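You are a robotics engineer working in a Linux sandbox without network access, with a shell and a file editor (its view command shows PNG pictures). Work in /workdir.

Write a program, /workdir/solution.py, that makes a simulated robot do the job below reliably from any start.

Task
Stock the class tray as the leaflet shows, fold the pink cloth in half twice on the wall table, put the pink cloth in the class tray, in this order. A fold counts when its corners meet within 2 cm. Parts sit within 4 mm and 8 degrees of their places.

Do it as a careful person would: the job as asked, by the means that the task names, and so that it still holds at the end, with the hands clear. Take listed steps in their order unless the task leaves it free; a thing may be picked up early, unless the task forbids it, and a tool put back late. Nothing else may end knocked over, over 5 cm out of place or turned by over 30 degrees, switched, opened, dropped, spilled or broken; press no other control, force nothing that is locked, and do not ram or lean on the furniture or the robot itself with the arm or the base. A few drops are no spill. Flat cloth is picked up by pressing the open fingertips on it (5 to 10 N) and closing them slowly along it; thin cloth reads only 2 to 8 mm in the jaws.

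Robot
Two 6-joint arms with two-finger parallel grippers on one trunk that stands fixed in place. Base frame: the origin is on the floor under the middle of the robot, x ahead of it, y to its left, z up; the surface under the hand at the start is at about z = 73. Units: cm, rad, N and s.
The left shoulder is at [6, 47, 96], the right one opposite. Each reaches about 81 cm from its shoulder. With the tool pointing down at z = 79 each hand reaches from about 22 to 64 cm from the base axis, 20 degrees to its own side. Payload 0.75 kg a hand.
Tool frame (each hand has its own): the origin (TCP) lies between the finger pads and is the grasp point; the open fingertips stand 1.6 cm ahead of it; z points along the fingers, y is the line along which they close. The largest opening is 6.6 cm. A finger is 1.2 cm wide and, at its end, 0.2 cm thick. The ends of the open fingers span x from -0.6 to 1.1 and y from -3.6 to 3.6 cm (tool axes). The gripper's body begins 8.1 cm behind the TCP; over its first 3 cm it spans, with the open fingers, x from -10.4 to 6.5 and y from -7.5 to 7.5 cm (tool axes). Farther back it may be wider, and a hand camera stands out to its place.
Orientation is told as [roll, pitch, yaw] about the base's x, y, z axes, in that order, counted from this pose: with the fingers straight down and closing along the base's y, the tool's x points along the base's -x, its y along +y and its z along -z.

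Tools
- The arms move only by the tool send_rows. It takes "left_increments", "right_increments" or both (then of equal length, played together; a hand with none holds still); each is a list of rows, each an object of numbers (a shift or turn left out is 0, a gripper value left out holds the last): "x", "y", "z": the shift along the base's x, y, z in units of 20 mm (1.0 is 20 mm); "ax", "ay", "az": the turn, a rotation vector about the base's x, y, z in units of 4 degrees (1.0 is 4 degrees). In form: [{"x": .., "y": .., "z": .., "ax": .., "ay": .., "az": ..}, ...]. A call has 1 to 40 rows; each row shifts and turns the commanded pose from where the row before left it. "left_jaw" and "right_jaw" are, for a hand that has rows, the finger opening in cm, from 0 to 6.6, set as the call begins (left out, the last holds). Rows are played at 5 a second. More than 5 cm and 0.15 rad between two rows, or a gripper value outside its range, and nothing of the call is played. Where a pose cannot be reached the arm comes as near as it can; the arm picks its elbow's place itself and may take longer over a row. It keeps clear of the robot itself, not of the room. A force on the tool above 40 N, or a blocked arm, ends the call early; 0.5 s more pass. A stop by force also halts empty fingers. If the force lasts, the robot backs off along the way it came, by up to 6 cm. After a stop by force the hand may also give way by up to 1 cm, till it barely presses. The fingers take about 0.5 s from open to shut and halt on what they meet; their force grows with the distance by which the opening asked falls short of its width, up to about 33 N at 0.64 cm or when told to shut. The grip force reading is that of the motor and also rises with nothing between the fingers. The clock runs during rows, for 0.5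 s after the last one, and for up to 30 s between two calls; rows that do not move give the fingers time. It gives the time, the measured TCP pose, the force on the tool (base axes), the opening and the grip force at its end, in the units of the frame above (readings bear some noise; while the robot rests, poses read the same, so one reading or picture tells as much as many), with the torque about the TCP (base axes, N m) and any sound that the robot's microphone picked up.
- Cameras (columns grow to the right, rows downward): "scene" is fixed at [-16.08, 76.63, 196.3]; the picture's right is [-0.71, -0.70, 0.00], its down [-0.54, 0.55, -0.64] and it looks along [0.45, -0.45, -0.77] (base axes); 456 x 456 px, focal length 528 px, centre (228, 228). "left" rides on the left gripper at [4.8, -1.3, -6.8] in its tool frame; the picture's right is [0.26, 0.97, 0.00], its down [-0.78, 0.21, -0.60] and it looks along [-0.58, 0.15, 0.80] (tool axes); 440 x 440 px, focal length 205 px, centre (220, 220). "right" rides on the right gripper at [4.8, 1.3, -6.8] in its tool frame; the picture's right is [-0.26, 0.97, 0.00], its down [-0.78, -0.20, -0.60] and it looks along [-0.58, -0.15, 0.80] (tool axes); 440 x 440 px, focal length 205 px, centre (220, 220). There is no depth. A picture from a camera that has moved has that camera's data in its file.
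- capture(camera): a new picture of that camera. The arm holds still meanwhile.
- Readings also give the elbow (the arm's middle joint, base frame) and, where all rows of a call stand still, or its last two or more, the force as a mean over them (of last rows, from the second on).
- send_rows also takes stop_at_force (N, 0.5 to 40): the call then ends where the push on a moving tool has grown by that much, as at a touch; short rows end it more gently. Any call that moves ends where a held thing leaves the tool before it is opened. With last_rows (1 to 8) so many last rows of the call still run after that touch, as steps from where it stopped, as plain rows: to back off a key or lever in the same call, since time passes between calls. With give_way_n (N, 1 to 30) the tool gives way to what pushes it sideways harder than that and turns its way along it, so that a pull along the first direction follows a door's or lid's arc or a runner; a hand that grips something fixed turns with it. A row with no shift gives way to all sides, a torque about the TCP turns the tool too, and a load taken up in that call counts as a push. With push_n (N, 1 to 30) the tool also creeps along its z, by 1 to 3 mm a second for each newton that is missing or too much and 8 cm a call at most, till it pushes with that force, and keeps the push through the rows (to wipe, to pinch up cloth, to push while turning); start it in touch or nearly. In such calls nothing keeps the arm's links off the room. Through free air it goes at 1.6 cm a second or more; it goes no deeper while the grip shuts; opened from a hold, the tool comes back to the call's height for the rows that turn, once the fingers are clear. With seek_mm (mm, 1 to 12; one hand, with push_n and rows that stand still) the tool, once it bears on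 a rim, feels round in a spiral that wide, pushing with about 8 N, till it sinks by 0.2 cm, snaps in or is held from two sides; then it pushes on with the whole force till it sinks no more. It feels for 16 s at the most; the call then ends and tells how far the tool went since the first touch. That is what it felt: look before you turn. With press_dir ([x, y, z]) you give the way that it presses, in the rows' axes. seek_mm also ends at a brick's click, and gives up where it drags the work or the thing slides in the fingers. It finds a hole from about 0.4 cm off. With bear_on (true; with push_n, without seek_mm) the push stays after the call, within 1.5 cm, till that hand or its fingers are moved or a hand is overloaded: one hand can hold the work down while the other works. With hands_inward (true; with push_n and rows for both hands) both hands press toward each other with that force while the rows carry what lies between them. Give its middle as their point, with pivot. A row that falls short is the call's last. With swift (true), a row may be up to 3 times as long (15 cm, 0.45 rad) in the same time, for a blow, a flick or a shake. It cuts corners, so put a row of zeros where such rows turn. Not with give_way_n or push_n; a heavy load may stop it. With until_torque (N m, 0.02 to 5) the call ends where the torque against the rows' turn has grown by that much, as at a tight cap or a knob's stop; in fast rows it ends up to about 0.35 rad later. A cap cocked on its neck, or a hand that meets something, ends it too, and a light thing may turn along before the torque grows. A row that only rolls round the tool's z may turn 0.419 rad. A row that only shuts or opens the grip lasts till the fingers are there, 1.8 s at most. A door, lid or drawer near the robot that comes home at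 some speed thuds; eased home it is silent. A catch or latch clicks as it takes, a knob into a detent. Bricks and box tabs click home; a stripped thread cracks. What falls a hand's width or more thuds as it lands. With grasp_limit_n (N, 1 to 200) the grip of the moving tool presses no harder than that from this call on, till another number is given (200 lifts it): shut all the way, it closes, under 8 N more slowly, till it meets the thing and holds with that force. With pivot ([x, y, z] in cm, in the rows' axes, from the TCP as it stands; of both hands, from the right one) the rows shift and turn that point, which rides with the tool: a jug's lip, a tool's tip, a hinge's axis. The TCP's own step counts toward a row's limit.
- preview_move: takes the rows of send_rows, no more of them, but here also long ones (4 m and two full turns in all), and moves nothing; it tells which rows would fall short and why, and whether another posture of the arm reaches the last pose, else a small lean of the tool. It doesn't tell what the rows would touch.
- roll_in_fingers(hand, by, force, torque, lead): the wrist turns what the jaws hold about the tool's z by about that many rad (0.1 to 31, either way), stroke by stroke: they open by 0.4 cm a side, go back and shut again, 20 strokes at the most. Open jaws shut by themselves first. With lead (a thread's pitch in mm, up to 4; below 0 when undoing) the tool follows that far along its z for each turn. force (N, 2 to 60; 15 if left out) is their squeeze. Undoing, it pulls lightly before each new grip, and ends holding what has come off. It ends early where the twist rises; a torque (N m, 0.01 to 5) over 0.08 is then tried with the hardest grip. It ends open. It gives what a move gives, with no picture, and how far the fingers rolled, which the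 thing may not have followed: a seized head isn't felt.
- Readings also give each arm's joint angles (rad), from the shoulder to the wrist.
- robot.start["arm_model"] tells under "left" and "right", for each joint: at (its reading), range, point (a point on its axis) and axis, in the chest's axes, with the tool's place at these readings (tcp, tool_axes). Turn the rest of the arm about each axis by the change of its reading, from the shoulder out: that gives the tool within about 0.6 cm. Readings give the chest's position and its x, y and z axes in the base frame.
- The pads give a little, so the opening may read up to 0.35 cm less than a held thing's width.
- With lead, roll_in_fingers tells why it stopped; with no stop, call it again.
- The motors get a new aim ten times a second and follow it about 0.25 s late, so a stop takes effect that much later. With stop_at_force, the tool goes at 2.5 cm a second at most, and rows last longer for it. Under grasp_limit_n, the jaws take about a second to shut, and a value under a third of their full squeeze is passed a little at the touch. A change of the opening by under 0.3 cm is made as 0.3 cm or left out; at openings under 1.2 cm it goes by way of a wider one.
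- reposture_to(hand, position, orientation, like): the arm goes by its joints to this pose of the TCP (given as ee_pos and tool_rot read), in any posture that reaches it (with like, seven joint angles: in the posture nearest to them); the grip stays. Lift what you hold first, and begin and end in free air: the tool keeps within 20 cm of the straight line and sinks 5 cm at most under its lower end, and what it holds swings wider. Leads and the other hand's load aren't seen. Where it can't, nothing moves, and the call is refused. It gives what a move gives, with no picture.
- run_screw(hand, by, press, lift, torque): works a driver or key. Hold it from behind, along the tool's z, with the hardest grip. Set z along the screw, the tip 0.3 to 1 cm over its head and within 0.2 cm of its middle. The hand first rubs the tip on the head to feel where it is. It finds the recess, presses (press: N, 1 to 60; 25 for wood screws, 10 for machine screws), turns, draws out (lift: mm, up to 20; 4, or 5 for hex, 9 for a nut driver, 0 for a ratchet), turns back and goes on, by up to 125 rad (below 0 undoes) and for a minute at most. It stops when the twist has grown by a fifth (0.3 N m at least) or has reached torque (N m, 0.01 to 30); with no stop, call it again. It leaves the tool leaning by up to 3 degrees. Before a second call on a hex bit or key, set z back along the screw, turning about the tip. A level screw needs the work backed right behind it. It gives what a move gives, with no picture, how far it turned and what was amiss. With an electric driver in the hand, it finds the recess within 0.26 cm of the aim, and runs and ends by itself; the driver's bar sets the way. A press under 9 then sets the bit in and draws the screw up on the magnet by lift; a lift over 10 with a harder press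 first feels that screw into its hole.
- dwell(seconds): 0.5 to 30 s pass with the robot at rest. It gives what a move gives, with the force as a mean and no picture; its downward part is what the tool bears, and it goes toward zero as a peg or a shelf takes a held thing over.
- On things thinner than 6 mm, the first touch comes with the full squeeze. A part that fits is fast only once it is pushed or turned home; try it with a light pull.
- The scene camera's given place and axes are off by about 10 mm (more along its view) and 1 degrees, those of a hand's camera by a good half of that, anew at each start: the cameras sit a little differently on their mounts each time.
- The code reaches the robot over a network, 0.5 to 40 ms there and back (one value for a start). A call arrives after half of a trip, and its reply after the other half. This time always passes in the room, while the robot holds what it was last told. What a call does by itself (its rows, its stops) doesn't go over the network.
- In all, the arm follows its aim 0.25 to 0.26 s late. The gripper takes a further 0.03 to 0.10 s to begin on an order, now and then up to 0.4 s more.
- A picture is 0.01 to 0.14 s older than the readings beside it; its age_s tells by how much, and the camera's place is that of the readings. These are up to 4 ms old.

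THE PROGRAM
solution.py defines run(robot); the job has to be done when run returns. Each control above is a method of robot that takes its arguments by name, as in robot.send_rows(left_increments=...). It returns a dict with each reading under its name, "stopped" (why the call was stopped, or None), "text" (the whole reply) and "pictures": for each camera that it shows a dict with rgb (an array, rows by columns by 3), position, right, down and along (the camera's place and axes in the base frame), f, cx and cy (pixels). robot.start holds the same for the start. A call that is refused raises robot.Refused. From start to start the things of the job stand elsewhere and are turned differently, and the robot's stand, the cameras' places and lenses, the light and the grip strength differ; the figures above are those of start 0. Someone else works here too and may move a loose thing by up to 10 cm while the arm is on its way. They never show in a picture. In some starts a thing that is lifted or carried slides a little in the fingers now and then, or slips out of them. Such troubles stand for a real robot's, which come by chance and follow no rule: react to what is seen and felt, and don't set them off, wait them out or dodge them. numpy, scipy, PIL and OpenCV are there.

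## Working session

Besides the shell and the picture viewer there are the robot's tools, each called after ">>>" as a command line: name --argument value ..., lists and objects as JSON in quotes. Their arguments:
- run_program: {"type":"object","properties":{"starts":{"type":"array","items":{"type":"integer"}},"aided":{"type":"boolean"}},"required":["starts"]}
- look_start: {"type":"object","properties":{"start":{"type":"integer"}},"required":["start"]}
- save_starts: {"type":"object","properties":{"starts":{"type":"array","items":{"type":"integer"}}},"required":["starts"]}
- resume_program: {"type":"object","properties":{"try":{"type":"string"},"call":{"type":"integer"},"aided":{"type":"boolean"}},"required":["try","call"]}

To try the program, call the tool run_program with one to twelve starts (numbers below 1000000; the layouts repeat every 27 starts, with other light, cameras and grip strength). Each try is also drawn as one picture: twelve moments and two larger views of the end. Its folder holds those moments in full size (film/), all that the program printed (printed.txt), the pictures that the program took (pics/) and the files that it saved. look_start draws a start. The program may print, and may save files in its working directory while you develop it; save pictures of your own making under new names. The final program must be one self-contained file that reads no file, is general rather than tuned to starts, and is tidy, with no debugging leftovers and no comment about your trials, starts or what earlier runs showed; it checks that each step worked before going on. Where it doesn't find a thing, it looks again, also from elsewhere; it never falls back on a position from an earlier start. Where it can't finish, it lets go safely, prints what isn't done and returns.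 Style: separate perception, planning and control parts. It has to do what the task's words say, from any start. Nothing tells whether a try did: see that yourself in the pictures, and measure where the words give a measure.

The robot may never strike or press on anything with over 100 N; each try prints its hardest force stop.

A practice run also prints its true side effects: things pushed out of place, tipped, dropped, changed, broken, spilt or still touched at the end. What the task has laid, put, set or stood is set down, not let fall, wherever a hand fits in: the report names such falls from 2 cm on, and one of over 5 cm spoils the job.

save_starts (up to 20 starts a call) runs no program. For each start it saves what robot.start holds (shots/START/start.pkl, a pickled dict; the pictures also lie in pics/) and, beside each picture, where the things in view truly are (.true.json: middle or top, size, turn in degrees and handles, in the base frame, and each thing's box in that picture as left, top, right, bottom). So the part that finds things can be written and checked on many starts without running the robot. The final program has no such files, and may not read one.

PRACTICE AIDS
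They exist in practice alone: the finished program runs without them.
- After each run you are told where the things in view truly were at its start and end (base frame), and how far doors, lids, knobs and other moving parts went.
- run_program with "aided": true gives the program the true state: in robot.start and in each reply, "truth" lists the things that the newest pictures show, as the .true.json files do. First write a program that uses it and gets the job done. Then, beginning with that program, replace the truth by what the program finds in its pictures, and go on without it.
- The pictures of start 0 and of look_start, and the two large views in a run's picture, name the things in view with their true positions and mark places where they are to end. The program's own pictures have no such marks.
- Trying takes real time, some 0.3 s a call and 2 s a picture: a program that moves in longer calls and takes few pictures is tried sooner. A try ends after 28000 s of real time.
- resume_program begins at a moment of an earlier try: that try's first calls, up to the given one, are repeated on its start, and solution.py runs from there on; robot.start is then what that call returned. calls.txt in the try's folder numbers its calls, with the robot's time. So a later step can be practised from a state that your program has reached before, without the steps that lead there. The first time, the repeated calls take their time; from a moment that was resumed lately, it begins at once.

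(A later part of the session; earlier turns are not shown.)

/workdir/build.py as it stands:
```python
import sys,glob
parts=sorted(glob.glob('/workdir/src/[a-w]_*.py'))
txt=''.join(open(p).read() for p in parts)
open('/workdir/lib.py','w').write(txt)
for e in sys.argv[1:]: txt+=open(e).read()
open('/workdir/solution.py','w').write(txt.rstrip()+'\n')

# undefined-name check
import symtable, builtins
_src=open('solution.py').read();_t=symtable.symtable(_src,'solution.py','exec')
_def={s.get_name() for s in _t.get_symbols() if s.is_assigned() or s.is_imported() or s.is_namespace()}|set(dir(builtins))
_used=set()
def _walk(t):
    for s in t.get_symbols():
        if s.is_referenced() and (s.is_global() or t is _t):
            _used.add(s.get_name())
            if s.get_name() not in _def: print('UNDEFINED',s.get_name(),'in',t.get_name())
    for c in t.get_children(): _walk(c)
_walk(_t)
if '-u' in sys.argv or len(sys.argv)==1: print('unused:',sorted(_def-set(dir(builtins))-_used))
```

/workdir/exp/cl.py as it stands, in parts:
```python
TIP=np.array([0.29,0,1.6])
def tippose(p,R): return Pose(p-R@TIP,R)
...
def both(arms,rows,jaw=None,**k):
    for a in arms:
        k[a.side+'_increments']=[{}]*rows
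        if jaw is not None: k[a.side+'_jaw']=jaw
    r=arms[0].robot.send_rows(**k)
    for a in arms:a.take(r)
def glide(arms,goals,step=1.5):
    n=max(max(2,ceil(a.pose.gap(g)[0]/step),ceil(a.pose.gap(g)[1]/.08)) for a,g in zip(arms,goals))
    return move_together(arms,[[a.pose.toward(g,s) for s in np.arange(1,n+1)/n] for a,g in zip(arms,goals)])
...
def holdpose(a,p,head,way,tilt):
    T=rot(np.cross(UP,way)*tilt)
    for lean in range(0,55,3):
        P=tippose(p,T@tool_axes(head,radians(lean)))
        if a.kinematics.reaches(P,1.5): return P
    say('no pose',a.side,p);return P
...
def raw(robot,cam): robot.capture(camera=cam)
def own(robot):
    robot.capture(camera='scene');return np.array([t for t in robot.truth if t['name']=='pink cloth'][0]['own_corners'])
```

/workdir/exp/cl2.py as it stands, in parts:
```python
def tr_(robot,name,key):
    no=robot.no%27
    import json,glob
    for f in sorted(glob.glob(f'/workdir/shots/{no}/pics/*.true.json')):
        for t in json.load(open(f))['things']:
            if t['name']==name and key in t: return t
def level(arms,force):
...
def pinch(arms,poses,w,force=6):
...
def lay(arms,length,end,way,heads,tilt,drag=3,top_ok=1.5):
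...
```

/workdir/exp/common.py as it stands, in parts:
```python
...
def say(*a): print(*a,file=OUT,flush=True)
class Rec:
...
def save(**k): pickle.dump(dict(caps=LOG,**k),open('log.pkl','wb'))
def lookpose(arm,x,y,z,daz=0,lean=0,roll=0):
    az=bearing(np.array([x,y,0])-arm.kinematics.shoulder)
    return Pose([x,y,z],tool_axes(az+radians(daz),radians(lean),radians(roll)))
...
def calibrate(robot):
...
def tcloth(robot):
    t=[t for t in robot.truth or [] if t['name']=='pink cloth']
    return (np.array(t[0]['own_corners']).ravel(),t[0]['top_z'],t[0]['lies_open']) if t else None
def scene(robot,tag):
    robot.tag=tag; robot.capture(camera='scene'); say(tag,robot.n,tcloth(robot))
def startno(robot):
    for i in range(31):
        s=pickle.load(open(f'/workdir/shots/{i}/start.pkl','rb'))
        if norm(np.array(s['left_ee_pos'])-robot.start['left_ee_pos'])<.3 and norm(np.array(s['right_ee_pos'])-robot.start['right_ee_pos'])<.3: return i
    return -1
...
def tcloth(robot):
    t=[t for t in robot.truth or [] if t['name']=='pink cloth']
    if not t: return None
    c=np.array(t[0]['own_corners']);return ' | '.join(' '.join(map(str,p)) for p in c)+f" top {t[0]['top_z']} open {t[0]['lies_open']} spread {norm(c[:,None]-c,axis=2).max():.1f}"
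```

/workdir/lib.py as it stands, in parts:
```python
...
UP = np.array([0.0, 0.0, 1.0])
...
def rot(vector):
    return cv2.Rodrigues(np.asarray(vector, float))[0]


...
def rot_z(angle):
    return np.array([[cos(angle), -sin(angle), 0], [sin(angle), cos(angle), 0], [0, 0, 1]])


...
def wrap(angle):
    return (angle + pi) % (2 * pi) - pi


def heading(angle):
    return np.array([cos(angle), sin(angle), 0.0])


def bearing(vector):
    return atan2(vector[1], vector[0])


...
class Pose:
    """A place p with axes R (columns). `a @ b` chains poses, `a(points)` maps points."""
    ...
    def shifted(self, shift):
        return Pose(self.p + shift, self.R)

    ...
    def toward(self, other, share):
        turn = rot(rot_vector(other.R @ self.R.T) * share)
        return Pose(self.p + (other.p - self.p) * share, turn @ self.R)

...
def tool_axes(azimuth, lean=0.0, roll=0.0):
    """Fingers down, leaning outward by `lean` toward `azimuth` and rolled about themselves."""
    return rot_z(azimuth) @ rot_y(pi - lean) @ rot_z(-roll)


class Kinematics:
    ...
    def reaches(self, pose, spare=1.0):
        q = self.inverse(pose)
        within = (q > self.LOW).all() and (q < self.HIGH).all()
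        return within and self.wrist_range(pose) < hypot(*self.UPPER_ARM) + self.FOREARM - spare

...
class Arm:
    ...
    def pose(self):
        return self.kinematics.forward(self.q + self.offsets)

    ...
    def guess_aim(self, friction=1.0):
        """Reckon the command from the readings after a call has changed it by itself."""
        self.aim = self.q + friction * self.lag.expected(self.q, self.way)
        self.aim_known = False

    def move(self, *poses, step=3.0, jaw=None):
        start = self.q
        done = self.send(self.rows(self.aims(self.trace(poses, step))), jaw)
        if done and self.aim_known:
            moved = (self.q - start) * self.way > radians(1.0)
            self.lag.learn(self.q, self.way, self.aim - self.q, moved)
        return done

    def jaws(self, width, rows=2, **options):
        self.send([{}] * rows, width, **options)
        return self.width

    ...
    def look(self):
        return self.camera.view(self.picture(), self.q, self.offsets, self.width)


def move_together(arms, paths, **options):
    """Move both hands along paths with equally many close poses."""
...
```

View /workdir/v/m.png

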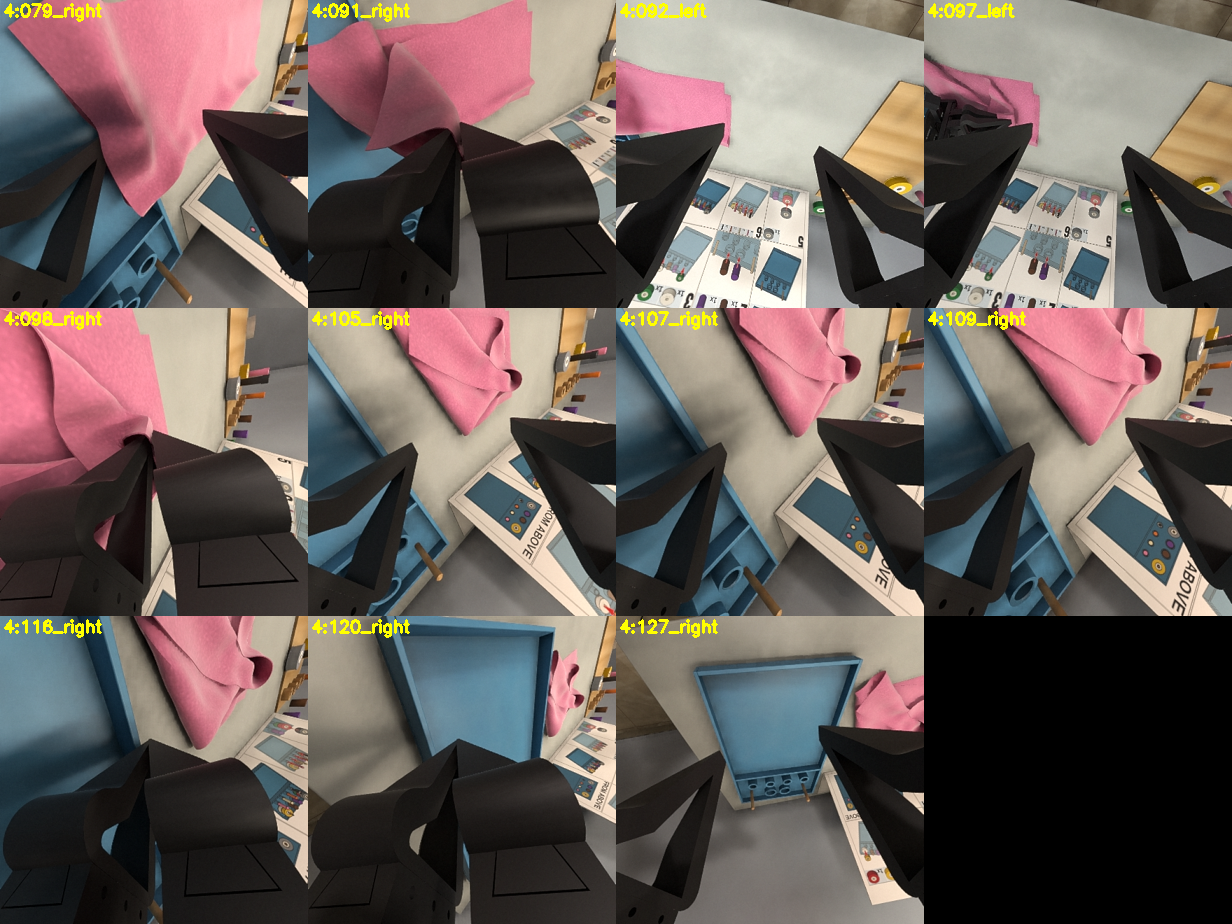

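```bash
cd /workdir && cat > exp/fold5.py <<'E'
def tilted(head,tilt): return rot(heading(head)*tilt)@tool_axes(head)
def at(p,R,local): return Pose(p-R@np.array(local),R)
def run(robot):
    robot=Rec(robot)
    try: go(robot)
    finally: save()
def go(robot):
    robot.no=no=startno(robot);say(no)
    L,R,c=calibrate(robot);arms=(L,R)
    NL,NR,FR,FL=c;yaw=bearing(FL+FR-NL-NR);ex=heading(yaw);ey=np.cross(UP,ex);w,f=6.6,5
    poses=[]
    for a,s in((L,1),(R,-1)):
        g=((NL+FL)/2 if s>0 else (NR+FR)/2)-s*ey*2.5
        P=holdpose(a,g,yaw-s*pi/2,ex,0)
        a.move(P.shifted(UP*10));poses.append(P)
    pinch(arms,poses,w,f)
    tt=tr_(robot,'class tray','centre');ty=wrap(2*radians(tt['yaw']+90))/2;ex=heading(ty);ey=np.cross(UP,ex);tc=np.array(tt['centre'])*[1,1,0]+UP*73
    cu=-5.75 if abs(tt['yaw']+90)<45 else 5.75
    over={0:1.6,1:1.2,3:1.6,4:1.6,7:1.2,23:1.6,25:1.4}.get(no,1.4)
    un=max(cu-10.5,(min(NL[0],NR[0])+3-tc[0]))
    span=norm((L.pose(TIP)-R.pose(TIP))[:2])-.2
    mid=tc+ex*(un+10.6)+ey*(11-over+16.3)+UP*.1;ends=[mid+ey*span/2,mid-ey*span/2+UP*2]
    lay(arms,13.85-w/2+.5,ends,ex,[ty-pi/2,ty+pi/2],0)
    c=own(robot);e=(c[1]+c[2])/2;u=(e-tc)@ex+6.3;say('edge v',(c[1:3]-tc)@ey,'u',u,un,robot.n);ve=(e-tc)@ey
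    L.move(lookpose(L,tc[0]+u-14,tc[1]+40,92,0,10,40),jaw=6.6)
    T=tilted(ty,radians(45));low=[0.29,-3.3,1.6]
    P=lambda v,z:at(tc+ex*u+ey*v+UP*z,T,low)
    R.move(P(ve-2,9),jaw=6.6);R.move(P(ve-2,2.5));R.move(P(ve-2,.7),step=1);raw(robot,'right');say('low',R.pose(low)-tc,R.force)
    R.move(P(10.4,.65),step=.6);raw(robot,'right');say('in',R.pose(low)-tc,R.force,tcloth(robot))
    R.move(P(10.4,2.9),step=.8);raw(robot,'right');R.move(P(ve+2.2,3),step=.6)
    tip=R.pose(low)
    for w in (4.5,2.5,1.2,0):
        R.move(at(tip,T,[0.29,-w/2,1.6]),jaw=w,step=1)
    ws=[R.jaws(0,1) for k in range(4)];say('shut',ws,R.reply['right_gripper_force'],robot.n)
    Q=lambda v,z,t:at(tc+ex*u+ey*v+UP*z,tilted(ty,radians(t)),TIP)
    R.move(Q(12.5,6,45),step=1.2);raw(robot,'right');R.move(Q(11,9,45),Q(11.5,13,40),step=1.2);raw(robot,'right');raw(robot,'left');c=own(robot);say('apex',R.width,tcloth(robot),robot.n)
    if abs(c[1,2]-c[2,2])>5: return
    a=(c[0]+c[3])/2;av=(a-tc)@ey;u=(a-tc)@ex+6.3
    for t in range(40,60,3):
        if R.kinematics.reaches(Q(av-1,2,t),1.0): break
    say('left end',av,u,'tilt',t)
    R.move(Q(av-16,13,t),Q(av-12,11,t),Q(av-7,6,t),step=1.2)
    R.move(Q(av-4.5,2,t),step=1);raw(robot,'left');say('down',tcloth(robot),robot.n)
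    tip=R.pose(TIP);T=R.pose.R
    for w in (1.5,3):R.move(at(tip,T,[0.29,-w/2,1.6]),jaw=w,step=1)
    R.move(R.pose.shifted(ey*3.5-UP*.3),step=1);R.move(R.pose.shifted(UP*8-ey*1));raw(robot,'left');c=own(robot);say('done',robot.n,tcloth(robot))
    m=c.mean(0);sv=(m-tc)@ey-15.9;u=(m-tc)@ex+6.3;T=tilted(ty,radians(35));say('spine',sv)
    if sv<16.3: return
    R.move(P(sv-1.2,7),jaw=6.6);R.move(P(sv-1.2,.15),step=1);raw(robot,'right');say('low',R.pose(low)-tc,R.force)
    R.move(P(sv+2.2,.1),step=.6);raw(robot,'right');say('in',R.pose(low)-tc,R.force,tcloth(robot))
    tip=R.pose(low)+UP*.5
    for w in (4.5,2.5,1.2,0):
        R.move(at(tip,T,[0.29,-w/2,1.6]),jaw=w,step=1)
    R.jaws(0,3);say('shut',R.width,R.reply['right_gripper_force'])
    R.move(Q(sv+1,5.5,45),step=1.2);u=cu;R.move(Q(4,6,45),Q(-6.5,5.5,45),step=1.5);raw(robot,'right');say('over',tcloth(robot))
    R.move(Q(-6,2,40),step=1);tip=R.pose(TIP);T=R.pose.R
    for w in (1.5,3):R.move(at(tip,T,[0.29,-w/2,1.6]),jaw=w,step=1)
    R.move(R.pose.shifted(-ey*3.5+UP*2.5),step=1);R.move(lookpose(R,tc[0]+cu-10,tc[1],92,0,15,-20),jaw=6.6);raw(robot,'right');scene(robot,'end');say('tray',tc,ty)
E
python build.py exp/common.py exp/cl.py exp/cl2.py exp/fold5.py
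```

```text
(no output)
```

>>> run_program --starts '[1,3,4,7,23,25]' --aided true

```text
start 1: the program ran to its end; ended at 143 s after 108 calls; force stops 0; side effects: none; picture: runs/017_start1/film.png
truly, at the start (base frame, cm): class tray middle [58.3, -30.8, 76.4], turned -88.0 degrees; ribbon spool middle [35.8, 43.5, 74.3], turned 88.0 degrees; ribbon spool middle [53.8, 51.9, 73.9], turned 106.0 degrees; ribbon spool middle [40.4, 51.0, 74.2], turned -170.0 degrees; ribbon spool middle [48.6, 32.9, 74.5], turned -166.0 degrees; ribbon spool middle [40.9, 26.0, 73.9], turned -171.0 degrees; stamen tube middle [75.9, 39.3, 76.4], turned 57.0 degrees; stamen tube middle [56.9, 26.5, 73.9], turned 169.0 degrees; stamen tube middle [60.5, 52.0, 76.4], turned 2.0 degrees; stamen tube middle [47.2, 26.2, 76.4], turned -57.0 degrees; tint pot middle [74.5, 48.4, 75.1], turned 117.0 degrees; tint pot middle [53.3, 39.5, 75.7], turned 139.0 degrees; pink cloth middle [51.6, 3.7, 73.1], its own corners [[36.9, 19.6, 73.1], [38.5, -13.7, 73.1], [66.3, -11.8, 73.4], [64.8, 20.3, 73.1]], 100% lying open; wall table top [56.0, 5.0, 73.0], turned -90.0 degrees; class tray top [52.6, -31.0, 73.5], turned -88.0 degrees; parts board middle [52.2, 39.5, 74.1], turned -90.0 degrees
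truly, at the end (base frame, cm): class tray middle [58.3, -30.8, 76.4], turned -88.0 degrees; ribbon spool middle [35.8, 43.5, 74.3], turned 88.0 degrees; ribbon spool middle [53.8, 51.9, 73.9], turned 106.0 degrees; ribbon spool middle [40.4, 51.0, 74.2], turned -170.0 degrees; ribbon spool middle [48.6, 32.9, 74.5], turned -166.0 degrees; ribbon spool middle [40.9, 26.0, 73.9], turned -171.0 degrees; stamen tube middle [75.9, 39.3, 76.4], turned 57.0 degrees; stamen tube middle [56.9, 26.5, 73.9], turned 169.0 degrees; stamen tube middle [60.5, 52.0, 76.4], turned 2.0 degrees; stamen tube middle [47.2, 26.2, 76.4], turned -57.0 degrees; tint pot middle [74.5, 48.4, 75.1], turned 117.0 degrees; tint pot middle [53.3, 39.5, 75.7], turned 139.0 degrees; pink cloth middle [50.8, -30.7, 74.2], its own corners [[41.2, -22.3, 73.7], [47.7, -34.2, 73.7], [43.0, -26.9, 73.8], [41.7, -22.4, 73.6]], 28% lying open; wall table top [56.0, 5.0, 73.0], turned -90.0 degrees; class tray top [52.6, -31.0, 73.5], turned -88.0 degrees; leaflet middle [72.0, 7.3, 87.7], turned -90.0 degrees

start 3: the program ran to its end; ended at 122 s after 88 calls; force stops 0; side effects: none; picture: runs/017_start3/film.png
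truly, at the start (base frame, cm): class tray middle [51.9, -31.5, 76.4], turned -90.0 degrees; ribbon spool middle [51.1, 30.3, 74.5], turned -39.0 degrees; ribbon spool middle [44.3, 42.1, 74.5], turned 59.0 degrees; ribbon spool middle [42.8, 28.4, 74.3], turned -56.0 degrees; ribbon spool middle [66.1, 29.9, 73.9], turned 19.0 degrees; ribbon spool middle [69.2, 39.4, 73.9], turned 43.0 degrees; stamen tube middle [31.8, 31.0, 77.0], turned -46.0 degrees; stamen tube middle [36.4, 29.8, 77.0], turned 139.0 degrees; stamen tube middle [48.9, 51.8, 76.4], turned -14.0 degrees; stamen tube middle [69.7, 50.4, 76.4], turned -81.0 degrees; tint pot middle [33.9, 52.8, 75.1], turned 10.0 degrees; tint pot middle [42.3, 52.1, 75.1], turned -87.0 degrees; pink cloth middle [45.5, 3.9, 73.1], its own corners [[30.0, 19.0, 73.1], [33.2, -14.1, 73.1], [60.7, -10.8, 73.1], [57.8, 21.2, 73.1]], 99% lying open; wall table top [51.1, 5.0, 73.0], turned -90.0 degrees; class tray top [46.1, -31.5, 73.5], turned -90.0 degrees; parts board middle [46.7, 38.9, 74.1], turned -90.0 degrees
truly, at the end (base frame, cm): class tray middle [51.7, -31.0, 76.4], turned -92.0 degrees; ribbon spool middle [51.1, 30.3, 74.5], turned -39.0 degrees; ribbon spool middle [44.3, 42.1, 74.5], turned 59.0 degrees; ribbon spool middle [42.8, 28.4, 74.3], turned -56.0 degrees; ribbon spool middle [66.1, 29.9, 73.9], turned 19.0 degrees; ribbon spool middle [69.2, 39.4, 73.9], turned 43.0 degrees; stamen tube middle [31.8, 31.0, 77.0], turned -46.0 degrees; stamen tube middle [36.4, 29.8, 77.0], turned 139.0 degrees; stamen tube middle [48.9, 51.8, 76.4], turned -14.0 degrees; stamen tube middle [69.7, 50.4, 76.4], turned -81.0 degrees; tint pot middle [42.3, 52.1, 75.1], turned -87.0 degrees; pink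 cloth middle [41.8, -5.7, 73.3], its own corners [[35.6, 11.4, 73.1], [34.0, -16.1, 74.2], [37.2, -16.4, 74.2], [35.8, 9.9, 73.1]], 46% lying open; wall table top [51.1, 5.0, 73.0], turned -90.0 degrees; class tray top [46.0, -30.8, 73.5], turned -92.0 degrees; leaflet middle [67.1, 4.0, 87.7], turned -91.0 degrees; parts board middle [46.7, 38.9, 74.1], turned -90.0 degrees

start 4: the program ran to its end; ended at 107 s after 79 calls; force stops 0; side effects: class cloth is still touched; picture: runs/017_start4/film.png
truly, at the start (base frame, cm): class tray middle [55.1, -29.8, 76.4], turned -89.0 degrees; ribbon spool middle [72.6, 33.5, 73.9], turned -86.0 degrees; ribbon spool middle [46.5, 51.0, 74.2], turned -174.0 degrees; ribbon spool middle [37.5, 48.3, 74.5], turned 25.0 degrees; ribbon spool middle [55.9, 44.5, 74.5], turned 57.0 degrees; ribbon spool middle [55.8, 30.5, 74.5], turned 140.0 degrees; stamen tube middle [56.1, 36.4, 77.0], turned -92.0 degrees; stamen tube middle [64.4, 52.2, 76.4], turned 81.0 degrees; stamen tube middle [33.4, 34.4, 76.4], turned 56.0 degrees; stamen tube middle [57.7, 52.2, 76.4], turned 152.0 degrees; tint pot middle [73.7, 43.4, 75.1], turned -152.0 degrees; tint pot middle [72.5, 52.7, 75.1], turned -40.0 degrees; pink cloth middle [48.2, 8.0, 73.1], its own corners [[34.5, 24.7, 73.1], [34.1, -8.5, 73.1], [61.8, -8.3, 73.1], [62.3, 23.9, 73.1]], 98% lying open; wall table top [56.0, 5.0, 73.0], turned -90.0 degrees; class tray top [49.4, -29.9, 73.5], turned -89.0 degrees
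truly, at the end (base frame, cm): class tray middle [55.0, -29.1, 76.4], turned -90.0 degrees; ribbon spool middle [72.6, 33.5, 73.9], turned -86.0 degrees; ribbon spool middle [46.5, 51.0, 74.2], turned -174.0 degrees; ribbon spool middle [37.5, 48.3, 74.5], turned 25.0 degrees; ribbon spool middle [55.9, 44.5, 74.5], turned 57.0 degrees; ribbon spool middle [55.8, 30.5, 74.5], turned 140.0 degrees; stamen tube middle [56.1, 36.4, 77.0], turned -92.0 degrees; stamen tube middle [64.4, 52.2, 76.4], turned 81.0 degrees; stamen tube middle [33.4, 34.4, 76.4], turned 56.0 degrees; stamen tube middle [57.7, 52.2, 76.4], turned 152.0 degrees; tint pot middle [73.7, 43.4, 75.1], turned -152.0 degrees; tint pot middle [72.5, 52.7, 75.1], turned -40.0 degrees; pink cloth middle [45.3, -5.9, 75.2], its own corners [[37.6, 9.2, 73.1], [45.4, -21.5, 80.7], [38.1, -20.3, 73.7], [38.8, 10.2, 73.1]], 43% lying open; wall table top [56.0, 5.0, 73.0], turned -90.0 degrees; class tray top [49.3, -29.0, 73.5], turned -90.0 degrees; leaflet middle [72.5, 6.7, 87.7], turned -91.0 degrees

start 7: the program ran to its end; ended at 118 s after 88 calls; force stops 0; side effects: none; picture: runs/017_start7/film.png
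truly, at the start (base frame, cm): class tray middle [54.5, -26.7, 76.4], turned -91.0 degrees; ribbon spool middle [42.5, 40.8, 74.5], turned -166.0 degrees; ribbon spool middle [68.8, 44.5, 73.9], turned -164.0 degrees; ribbon spool middle [32.8, 49.5, 74.5], turned 48.0 degrees; ribbon spool middle [31.1, 57.0, 73.9], turned -33.0 degrees; ribbon spool middle [52.8, 47.0, 74.5], turned -5.0 degrees; stamen tube middle [53.0, 30.0, 76.4], turned -48.0 degrees; stamen tube middle [38.2, 56.5, 76.4], turned -63.0 degrees; stamen tube middle [51.9, 41.3, 77.0], turned -133.0 degrees; stamen tube middle [69.1, 54.1, 76.4], turned -60.0 degrees; tint pot middle [43.9, 56.0, 75.1], turned -10.0 degrees; tint pot middle [46.6, 31.4, 74.3], turned 5.0 degrees; pink cloth middle [42.4, 10.4, 73.1], its own corners [[28.1, 26.6, 73.1], [28.8, -6.6, 73.1], [56.5, -5.4, 73.1], [56.0, 26.7, 73.1]], 98% lying open; wall table top [51.1, 10.0, 73.0], turned -90.0 degrees; class tray top [48.8, -26.6, 73.5], turned -91.0 degrees; parts board middle [47.2, 44.5, 74.1], turned -90.0 degrees
truly, at the end (base frame, cm): class tray middle [54.5, -26.3, 76.4], turned -92.0 degrees; ribbon spool middle [42.5, 40.8, 74.5], turned -166.0 degrees; ribbon spool middle [68.8, 44.5, 73.9], turned -164.0 degrees; ribbon spool middle [32.8, 49.5, 74.5], turned 48.0 degrees; ribbon spool middle [31.1, 57.0, 73.9], turned -33.0 degrees; ribbon spool middle [52.8, 47.0, 74.5], turned -5.0 degrees; stamen tube middle [53.0, 30.0, 76.4], turned -48.0 degrees; stamen tube middle [38.2, 56.5, 76.4], turned -63.0 degrees; stamen tube middle [51.9, 41.3, 77.0], turned -133.0 degrees; stamen tube middle [69.1, 54.1, 76.4], turned -60.0 degrees; tint pot middle [43.9, 56.0, 75.1], turned -10.0 degrees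; tint pot middle [46.6, 31.4, 74.3], turned 5.0 degrees; pink cloth middle [44.1, -0.7, 73.4], its own corners [[35.1, 15.1, 73.1], [38.3, -14.0, 76.1], [39.0, -14.2, 75.7], [38.7, 15.4, 73.1]], 49% lying open; wall table top [51.1, 10.0, 73.0], turned -90.0 degrees; class tray top [48.8, -26.1, 73.5], turned -92.0 degrees; leaflet middle [67.4, 8.0, 87.7], turned -88.0 degrees

start 23: the program ran to its end; ended at 119 s after 88 calls; force stops 0; side effects: none; picture: runs/017_start23/film.png
truly, at the start (base frame, cm): class tray middle [55.7, -20.7, 76.4], turned -91.0 degrees; ribbon spool middle [69.5, 57.5, 74.3], turned 158.0 degrees; ribbon spool middle [49.0, 54.2, 74.5], turned 179.0 degrees; ribbon spool middle [42.8, 47.9, 74.5], turned 98.0 degrees; ribbon spool middle [74.3, 46.3, 73.9], turned -63.0 degrees; ribbon spool middle [35.3, 39.9, 74.2], turned -149.0 degrees; stamen tube middle [62.2, 34.5, 76.4], turned 38.0 degrees; stamen tube middle [55.9, 35.6, 76.4], turned -157.0 degrees; stamen tube middle [50.5, 36.3, 76.4], turned -178.0 degrees; stamen tube middle [57.7, 48.9, 77.0], turned 56.0 degrees; tint pot middle [38.9, 63.0, 75.1], turned -73.0 degrees; tint pot middle [43.8, 35.3, 75.1], turned -28.0 degrees; pink cloth middle [51.1, 11.5, 73.1], its own corners [[37.4, 28.2, 73.1], [36.9, -5.0, 73.1], [64.6, -4.8, 73.1], [65.2, 27.3, 73.1]], 100% lying open; wall table top [56.1, 15.0, 73.0], turned -90.0 degrees; class tray top [49.9, -20.6, 73.5], turned -91.0 degrees; parts board middle [52.9, 49.6, 74.1], turned -91.0 degrees
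truly, at the end (base frame, cm): class tray middle [55.7, -20.7, 76.4], turned -91.0 degrees; ribbon spool middle [69.5, 57.5, 74.3], turned 158.0 degrees; ribbon spool middle [49.0, 54.2, 74.5], turned 179.0 degrees; ribbon spool middle [42.8, 47.9, 74.5], turned 98.0 degrees; ribbon spool middle [74.3, 46.3, 73.9], turned -63.0 degrees; ribbon spool middle [35.3, 39.9, 74.2], turned -149.0 degrees; stamen tube middle [62.2, 34.5, 76.4], turned 38.0 degrees; stamen tube middle [55.9, 35.6, 76.4], turned -157.0 degrees; stamen tube middle [50.5, 36.3, 76.4], turned -178.0 degrees; stamen tube middle [57.7, 48.9, 77.0], turned 56.0 degrees; tint pot middle [38.9, 63.0, 75.1], turned -73.0 degrees; tint pot middle [43.8, 35.3, 75.1], turned -28.0 degrees; pink cloth middle [47.2, 5.1, 73.5], its own corners [[40.7, 21.6, 73.2], [42.6, -8.7, 77.0], [40.6, -8.8, 76.2], [40.9, 21.5, 73.1]], 45% lying open; wall table top [56.1, 15.0, 73.0], turned -90.0 degrees; leaflet middle [72.6, 17.0, 87.7], turned -92.0 degrees; parts board middle [52.9, 49.6, 74.1], turned -91.0 degrees

start 25: the program ran to its end; ended at 116 s after 88 calls; force stops 3, the hardest at 40 N; side effects: none; picture: runs/017_start25/film.png
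truly, at the start (base frame, cm): class tray middle [55.2, -39.7, 76.4], turned 82.0 degrees; ribbon spool middle [52.3, 19.5, 74.4], turned 72.0 degrees; ribbon spool middle [34.2, 30.0, 74.5], turned -138.0 degrees; ribbon spool middle [69.3, 24.6, 73.9], turned -137.0 degrees; ribbon spool middle [54.1, 29.6, 74.5], turned -49.0 degrees; ribbon spool middle [36.1, 37.9, 74.5], turned 73.0 degrees; stamen tube middle [43.1, 31.1, 77.0], turned 43.0 degrees; stamen tube middle [64.7, 42.3, 76.4], turned 96.0 degrees; stamen tube middle [71.6, 30.6, 76.4], turned -115.0 degrees; stamen tube middle [52.7, 38.8, 77.0], turned 120.0 degrees; tint pot middle [69.7, 37.6, 75.1], turned 103.0 degrees; tint pot middle [46.1, 36.6, 75.7], turned -96.0 degrees; pink cloth middle [45.7, -3.5, 73.1], its own corners [[31.8, 13.0, 73.1], [31.7, -20.2, 73.1], [59.4, -19.6, 73.1], [59.6, 12.5, 73.1]], 98% lying open; wall table top [51.0, -5.0, 73.0], turned -90.0 degrees; class tray top [60.9, -40.5, 73.5], turned 82.0 degrees; parts board middle [47.2, 29.5, 74.1], turned -90.0 degrees
truly, at the end (base frame, cm): class tray middle [56.1, -36.7, 76.4], turned 83.0 degrees; ribbon spool middle [52.3, 19.5, 74.4], turned 72.0 degrees; ribbon spool middle [34.2, 30.0, 74.5], turned -138.0 degrees; ribbon spool middle [69.4, 25.7, 73.9], turned -142.0 degrees; ribbon spool middle [54.1, 29.6, 74.5], turned -49.0 degrees; ribbon spool middle [36.1, 37.9, 74.5], turned 73.0 degrees; stamen tube middle [43.1, 31.1, 77.0], turned 43.0 degrees; stamen tube middle [64.7, 42.3, 76.4], turned 96.0 degrees; stamen tube middle [71.6, 30.6, 76.4], turned -115.0 degrees; stamen tube middle [52.7, 38.8, 77.0], turned 120.0 degrees; tint pot middle [69.7, 37.6, 75.1], turned 103.0 degrees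; tint pot middle [46.1, 36.6, 75.7], turned -96.0 degrees; pink cloth middle [57.4, -10.0, 74.2], its own corners [[56.6, -0.3, 73.1], [63.5, -20.7, 74.3], [63.6, -12.0, 76.2], [57.1, -2.4, 73.1]], 26% lying open; wall table top [51.0, -5.0, 73.0], turned -90.0 degrees; class tray top [61.8, -37.4, 73.5], turned 83.0 degrees; leaflet middle [68.9, 2.4, 87.7], turned -90.0 degrees
```

```bash
cd /workdir && for d in runs/017*; do grep -v -E '^( level|offs|pressed)' $d/out.txt | cut -c1-170; done
```

```text
1
shut [(array([ 0.59, -0.36,  0.01]), 0.2, 32.9), (array([0.11, 0.07, 0.07]), 0.24, 5.0)]
lift [(0.2, 33.2), (0.22, 4.7)] 41.3 19.6 73.1 | 44.2 -14.0 73.1 | 62.0 -13.4 73.1 | 61.7 19.9 73.1 top 78.5 open 0.73 spread 39.0
laid 54 40.3 10.5 73.1 | 43.0 -19.4 73.7 | 42.0 -19.8 75.9 | 40.9 10.4 73.1 top 77.3 open 0.46 spread 30.5
edge v [11.93 11.56] u -9.099500703833698 -16.25 55
low [-10.28   9.53   0.81] [-9.2 -2.3  4.4]
in [-10.4   10.1    0.78] [-12.9  -4.4   7. ] 40.3 10.5 73.1 | 43.0 -19.4 73.7 | 42.1 -19.7 75.9 | 40.9 10.4 73.1 top 77.3 open 0.45 spread 30.4
shut [0.1, 0.1, 0.1, 0.1] 33.0 73
apex 0.1 40.8 6.1 73.1 | 44.4 -20.7 80.7 | 44.0 -22.2 83.9 | 41.3 6.1 73.1 top 86.5 open 0.39 spread 30.5 79
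left end 37.47953783512278 -9.651700337757116 tilt 40
down 40.8 6.1 73.1 | 45.4 -8.2 73.2 | 42.4 1.9 73.3 | 41.3 6.0 73.1 top 76.5 open 0.26 spread 15.0 82
done 88 40.4 8.1 73.1 | 44.8 -6.1 73.2 | 42.0 3.9 73.3 | 40.9 8.0 73.1 top 76.1 open 0.27 spread 14.9
spine 18.92210990491271
low [-10.11  17.37   0.26] [-11.7  -6.5   5.4]
in [-10.3   20.65   0.27] [-13.4  -9.7   5.7] 40.4 8.1 73.1 | 44.8 -6.1 73.2 | 42.0 3.9 73.3 | 40.9 8.0 73.1 top 76.1 open 0.27 spread 14.9
shut 0.14 33.1
over 41.2 -22.4 73.7 | 47.8 -34.5 74.3 | 42.9 -28.5 73.7 | 41.7 -22.4 73.6 top 78.5 open 0.27 spread 13.8
end 108 41.2 -22.3 73.7 | 47.7 -34.2 73.7 | 43.0 -26.9 73.8 | 41.7 -22.4 73.6 top 77.0 open 0.28 spread 13.6
tray [ 58.3 -30.8  73. ] 0.03490658503988664
23
shut [(array([ 0.5 , -0.53, -0.08]), 0.42, 3.7), (array([ 0.03,  0.47, -0.01]), 0.2, 12.4)]
lift [(0.22, 24.4), (0.2, 12.0)] 42.8 28.4 73.1 | 42.2 -5.4 73.1 | 62.1 -5.7 73.1 | 61.8 27.5 73.1 top 78.0 open 0.75 spread 39.2
laid 54 40.7 21.6 73.2 | 42.5 -8.8 77.1 | 40.4 -8.8 76.2 | 40.9 21.5 73.1 top 77.3 open 0.45 spread 30.7
edge v [11.67 11.63] u -8.155513292582249 -15.780759648418979 55
low [-7.6   9.62  1.1 ] [-7.2 -4.8  5.4]
in [-7.97 10.52  1.  ] [-10.3  -6.8   3.9] 40.7 21.6 73.2 | 42.5 -8.8 77.1 | 40.4 -8.8 76.2 | 40.9 21.5 73.1 top 77.3 open 0.45 spread 30.7
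shut [0.0, 0.0, 0.0, 0.0] 18.9 73
apex 0.0 40.7 21.6 73.2 | 42.6 -8.7 77.0 | 40.6 -8.8 76.2 | 40.9 21.5 73.1 top 77.3 open 0.45 spread 30.6 79
left end 41.983524264442 -9.335094829805467 tilt 58
down 40.7 21.6 73.2 | 42.6 -8.7 77.0 | 40.6 -8.8 76.2 | 40.9 21.5 73.1 top 77.3 open 0.45 spread 30.6 82
done 88 40.7 21.6 73.2 | 42.6 -8.7 77.0 | 40.6 -8.8 76.2 | 40.9 21.5 73.1 top 77.3 open 0.45 spread 30.6
spine 10.942812645397593
25
shut [(array([ 0.41, -0.53, -0.08]), 0.2, 32.7), (array([ 0.12,  0.07, -0.11]), 0.22, 17.4)]
lift [(0.2, 32.9), (0.22, 17.3)] 35.8 13.3 73.1 | 35.5 -20.7 73.1 | 55.2 -20.8 73.1 | 56.0 12.4 73.1 top 77.6 open 0.76 spread 39.2
no pose left [66.47 -1.55 74.4 ]
STOP 50 stopped in row 6 (left hand): the force on the tool passed its limit at 40 N (the readings are from after the stop); the commanded pose is now the measured one
t: 75.9
left_ee_pos: [55.11, 0.14, 86.16]
left_tool_rot: [0.059, -0.73, -1.712]
left_contact_force: [-15.8, 9.2, 0.7]
left_torque: [-0.09, -0.21, 0.15]
left_width: 0.2
left_gripper_force: 32.6
left_joint angles: [0.593, 1.19, 0.0, 0.401, 0.66, 1.204, -1.232]
left_elbow: [30.9, 30.2, 101.58]
left hand out of reach, approached as far as the arm can: row 5 (row 5: joint 2 at its end (1 is at the shou
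laid 54 57.6 1.2 73.1 | 49.2 -26.6 73.3 | 50.2 -26.9 73.1 | 57.7 -0.7 73.1 top 78.0 open 0.31 spread 29.1
edge v [12.14 11.98] u -0.9487660355114871 -4.75 55
low [ 1.06 10.    0.59] [-14.5  -1.6  11.2]
in [ 1.15 10.13  0.63] [ 5.4 -3.3 -0.3] 57.6 1.2 73.1 | 49.6 -26.7 73.3 | 50.5 -26.8 73.1 | 57.7 -0.7 73.1 top 78.0 open 0.31 spread 29.0
shut [0.2, 0.2, 0.2, 0.2] 33.3 73
apex 0.2 58.0 -2.4 73.1 | 50.8 -30.7 78.4 | 52.5 -31.5 81.6 | 58.1 -4.6 73.1 top 86.4 open 0.29 spread 30.8 79
left end 36.24434742618103 4.084197741159093 tilt 58
STOP 80 stopped in row 20 (right hand): the force on the tool passed its limit at 40 N (the readings are from after the stop); the commanded pose is now the measured one
STOP 81 stopped in row 5 (right hand): the force on the tool passed its limit at 40 N (the readings are from after the stop); the commanded pose is now the measured one
down 56.6 -0.3 73.1 | 63.0 -21.6 74.9 | 64.7 -14.5 79.1 | 57.1 -2.4 73.1 top 82.2 open 0.26 spread 22.3 82
done 88 56.6 -0.3 73.1 | 63.5 -20.7 74.3 | 63.6 -12.0 76.2 | 57.1 -2.4 73.1 top 76.9 open 0.26 spread 21.6
spine 15.345635425477772
3
shut [(array([ 0.03, -0.11, -0.07]), 0.22, 21.7), (array([0.95, 0.26, 0.02]), 0.78, 15.9)]
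lift [(0.22, 22.2), (0.24, 3.3)] 34.0 19.9 73.1 | 36.6 -14.0 73.1 | 57.2 -12.3 73.1 | 54.1 20.8 73.1 top 78.6 open 0.76 spread 39.7
laid 54 35.6 11.4 73.1 | 33.8 -19.9 76.1 | 37.2 -19.9 76.9 | 35.8 9.9 73.1 top 77.0 open 0.48 spread 31.6
edge v [11.6 11.6] u -10.099999999999998 -16.25 55
low [-10.24   9.62   0.69] [-11.1  -4.5  10.7]
in [-10.15  10.36   0.69] [-8.1 -7.5 10. ] 35.6 11.4 73.1 | 33.8 -19.0 76.3 | 37.1 -19.1 77.1 | 35.8 9.9 73.1 top 77.2 open 0.47 spread 30.8
shut [0.0, 0.0, 0.0, 0.0] 15.8 73
apex 0.0 35.6 11.4 73.1 | 34.0 -16.1 74.2 | 37.2 -16.4 74.2 | 35.8 9.9 73.1 top 74.6 open 0.46 spread 27.9 79
left end 42.15 -9.899999999999995 tilt 40
down 35.6 11.4 73.1 | 34.0 -16.1 74.2 | 37.2 -16.4 74.2 | 35.8 9.9 73.1 top 74.6 open 0.46 spread 27.9 82
done 88 35.6 11.4 73.1 | 34.0 -16.1 74.2 | 37.2 -16.4 74.2 | 35.8 9.9 73.1 top 74.6 open 0.46 spread 27.9
spine 12.799999999999999
4
shut [(array([ 0.67, -0.29,  0.05]), 0.47, 4.0), (array([0.41, 0.5 , 0.01]), 0.16, 33.0)]
lift [(0.2, 32.7), (0.16, 33.2)] 39.3 25.4 73.1 | 38.3 -8.6 73.1 | 58.2 -9.1 73.1 | 59.2 24.2 73.1 top 78.4 open 0.76 spread 39.3
laid 54 38.3 11.8 73.1 | 39.7 -21.4 75.6 | 40.3 -21.2 75.1 | 38.8 11.2 73.1 top 76.1 open 0.46 spread 33.3
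edge v [8.67 8.86] u -8.649354742144599 -16.25 55
low [-8.76  6.43  0.69] [-8.7 -3.3 10.3]
in [-8.69  9.82  0.71] [-7.1 -6.6 10.6] 38.3 11.8 73.1 | 39.5 -20.5 74.0 | 40.2 -19.9 73.6 | 38.8 11.2 73.1 top 76.4 open 0.45 spread 32.3
shut [0.16, 0.16, 0.16, 0.16] 32.4 73
apex 0.16 37.6 9.2 73.1 | 45.4 -21.5 80.7 | 38.1 -20.3 73.7 | 38.8 10.2 73.1 top 85.9 open 0.43 spread 33.3 79
7
shut [(array([0.12, 0.17, 0.17]), 0.18, 25.5), (array([0.3 , 0.71, 0.06]), 0.22, 25.1)]
lift [(0.18, 24.7), (0.22, 25.0)] 29.0 26.3 73.1 | 33.6 -7.4 73.1 | 53.0 -5.6 73.1 | 51.9 27.6 73.1 top 78.0 open 0.8 spread 39.9
laid 54 35.2 15.2 73.1 | 38.1 -14.7 75.9 | 38.8 -14.9 75.6 | 38.9 15.6 73.1 top 77.4 open 0.5 spread 30.6
edge v [11.71 11.52] u -9.95523914386375 -16.25 55
low [-9.76  9.61  0.63] [-8.7 -6.   8.7]
in [-9.54 10.09  0.63] [-6.9 -6.9  8.8] 35.2 15.2 73.1 | 38.1 -14.4 76.0 | 38.8 -14.6 75.7 | 38.9 15.6 73.1 top 77.5 open 0.5 spread 30.3
shut [0.0, 0.0, 0.0, 0.0] 19.2 73
apex 0.0 35.2 15.2 73.1 | 38.3 -14.0 76.1 | 39.0 -14.2 75.7 | 38.9 15.6 73.1 top 76.3 open 0.49 spread 29.9 79
left end 41.789043473753466 -11.882088591488667 tilt 58
down 35.2 15.3 73.1 | 38.3 -14.0 76.1 | 39.0 -14.2 75.7 | 38.9 15.6 73.1 top 76.3 open 0.49 spread 29.9 82
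done 88 35.1 15.1 73.1 | 38.3 -14.0 76.1 | 39.0 -14.2 75.7 | 38.7 15.4 73.1 top 76.3 open 0.49 spread 29.7
spine 11.078954387727004
```

```bash
cd /workdir && cat > exp/fold6.py <<'E'
def at(p,R,local): return Pose(p-R@np.array(local),R)
def run(robot):
    robot=Rec(robot)
    try: go(robot)
    finally: save()
def shut(arms,force):
    both(arms,3,push_n=force,press_dir=[0,0,-1]);level(arms,force)
    both(arms,14,0,push_n=force,press_dir=[0,0,-1],grasp_limit_n=6);both(arms,2,0,grasp_limit_n=200)
def go(robot):
    robot.no=no=startno(robot);say(no)
    L,R,c=calibrate(robot);arms=(L,R)
    NL,NR,FR,FL=c;yaw=bearing(FL+FR-NL-NR);ex=heading(yaw);ey=np.cross(UP,ex);w,f=6.6,5
    n={0:2,4:3,1:1,3:2}.get(no,2)
    poses=[]
    for a,s in((L,1),(R,-1)):
        g=((NL+FL)/2 if s>0 else (NR+FR)/2)-s*ey*2.5
        P=holdpose(a,g,yaw-s*pi/2,ex,0)
        a.move(P.shifted(UP*10));poses.append(P)
        a.move(P.shifted(UP*2),jaw=w);a.move(P.shifted(UP*.4),step=1)
    for k in range(n):
        shut(arms,f)
        for a in arms:a.guess_aim();a.look()
        say('shut',[(a.pose.p-P.p,a.width) for a,P in zip(arms,poses)],tcloth(robot))
        if k<n-1:
            glide(arms,[P.shifted(UP*.8) for P in poses],1);both(arms,5,6.6)
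            for a in arms:a.look()
            say('open',tcloth(robot))
    c=own(robot);d=(27.7-np.mean([norm(c[0]-c[3]),norm(c[1]-c[2])]))/2;say('depth',d,robot.n);hang=13.85-d+.3
    tt=tr_(robot,'class tray','centre');rim=tt['centre'][1]+11.5
    ex=heading(0);ey=np.cross(UP,ex);span=norm((L.pose(TIP)-R.pose(TIP))[:2])-.2
    mid=np.array([39+d,max(rim+4+16.6,0),73.1]);end=[mid+ey*span/2,mid-ey*span/2];way=-ex;heads=[-pi/2,pi/2];drag=3;length=hang
    glide(arms,[a.pose.shifted(UP*(73+length+3-a.pose(TIP)[2])) for a in arms])
    A=[holdpose(a,e-way*(length+drag)+UP*(length+3),h,way,0) for a,e,h in zip(arms,end,heads)]
    B=[holdpose(a,e+UP*1.0,h,way,radians(45)) for a,e,h in zip(arms,end,heads)]
    glide(arms,A);both(arms,4)
    paths=[]
    for e,Pa,Pb in zip(end,A,B):
        path=[]
        for s in np.linspace(0,1,25)[1:]:
            q=s*(length+drag);z=np.interp(q,[0,1.5,4.5,length+drag],[length+1.5,length-1.2,length-2.8,1.0])
            path.append(tippose(e-way*(length+drag-q)+UP*z,Pa.toward(Pb,s).R))
        paths.append(path)
    move_together(arms,paths);L.jaws(2,3);L.move(L.pose.shifted(ey*4.5),step=1);L.move(L.pose.shifted(UP*10+ey*3))
    L.move(lookpose(L,34,mid[1]+22,92,0,10,40),jaw=6.6);raw(robot,'left');raw(robot,'right');say('laid',robot.n,tcloth(robot))
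    R0=R.pose.R;x=mid[0];y=end[1][1]
    def Q(y,z,roll,yaw=0,tilt=45): return tippose(np.array([x,y,73+z]),rot_z(radians(yaw))@rot([0,radians(45-tilt),0])@R0@rot_z(-radians(roll)))
    target=max(rim+5.5+16,5);pull=max(0,mid[1]+16.65-target)
    R.move(Q(y+.5,5,20),Q(y-pull+2,7,35),step=1.2);raw(robot,'left');c=own(robot);av=(c[0,1]+c[3,1])/2;say('pulled',pull,tcloth(robot))
    m=av-16.65+.6;r=16.65-2.5-.6
    R.move(*[Q(m-r*cos(radians(t)),1+.85*r*sin(radians(t)),t,0,45+15*sin(radians(t))) for t in(50,70,90)],step=1.2);raw(robot,'left');raw(robot,'right');say('apex',tcloth(robot),R.pose.R[:,0])
    R.move(*[Q(m-r*cos(radians(t)),1+.85*r*sin(radians(t)),t,0,45+15*sin(radians(t))) for t in(110,130,150)],step=1.2);raw(robot,'left');say('150',tcloth(robot))
    R.move(Q(m+r,1.3,180),step=1.2);raw(robot,'left');say('down',tcloth(robot),R.pose(TIP))
    R.jaws(1.5,3);R.move(R.pose.shifted(ey*2-ex*5+UP*3),step=1);R.move(R.pose.shifted(UP*8-ey*5));raw(robot,'left');scene(robot,'done')
E
python build.py exp/common.py exp/cl.py exp/cl2.py exp/fold6.py; python - <<'E'
from lib import *
R0=rot(np.cross(UP,-heading(0))*pi/4)@tool_axes(pi/2)
for r in(0,90,180): print(np.round((R0@rot_z(-radians(r))).T,2).tolist())
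E
```

```text
[[0.0, -1.0, -0.0], [-0.71, 0.0, -0.71], [0.71, 0.0, -0.71]]
[[0.71, -0.0, 0.71], [-0.0, -1.0, -0.0], [0.71, 0.0, -0.71]]
[[0.0, 1.0, 0.0], [0.71, -0.0, 0.71], [0.71, 0.0, -0.71]]
```

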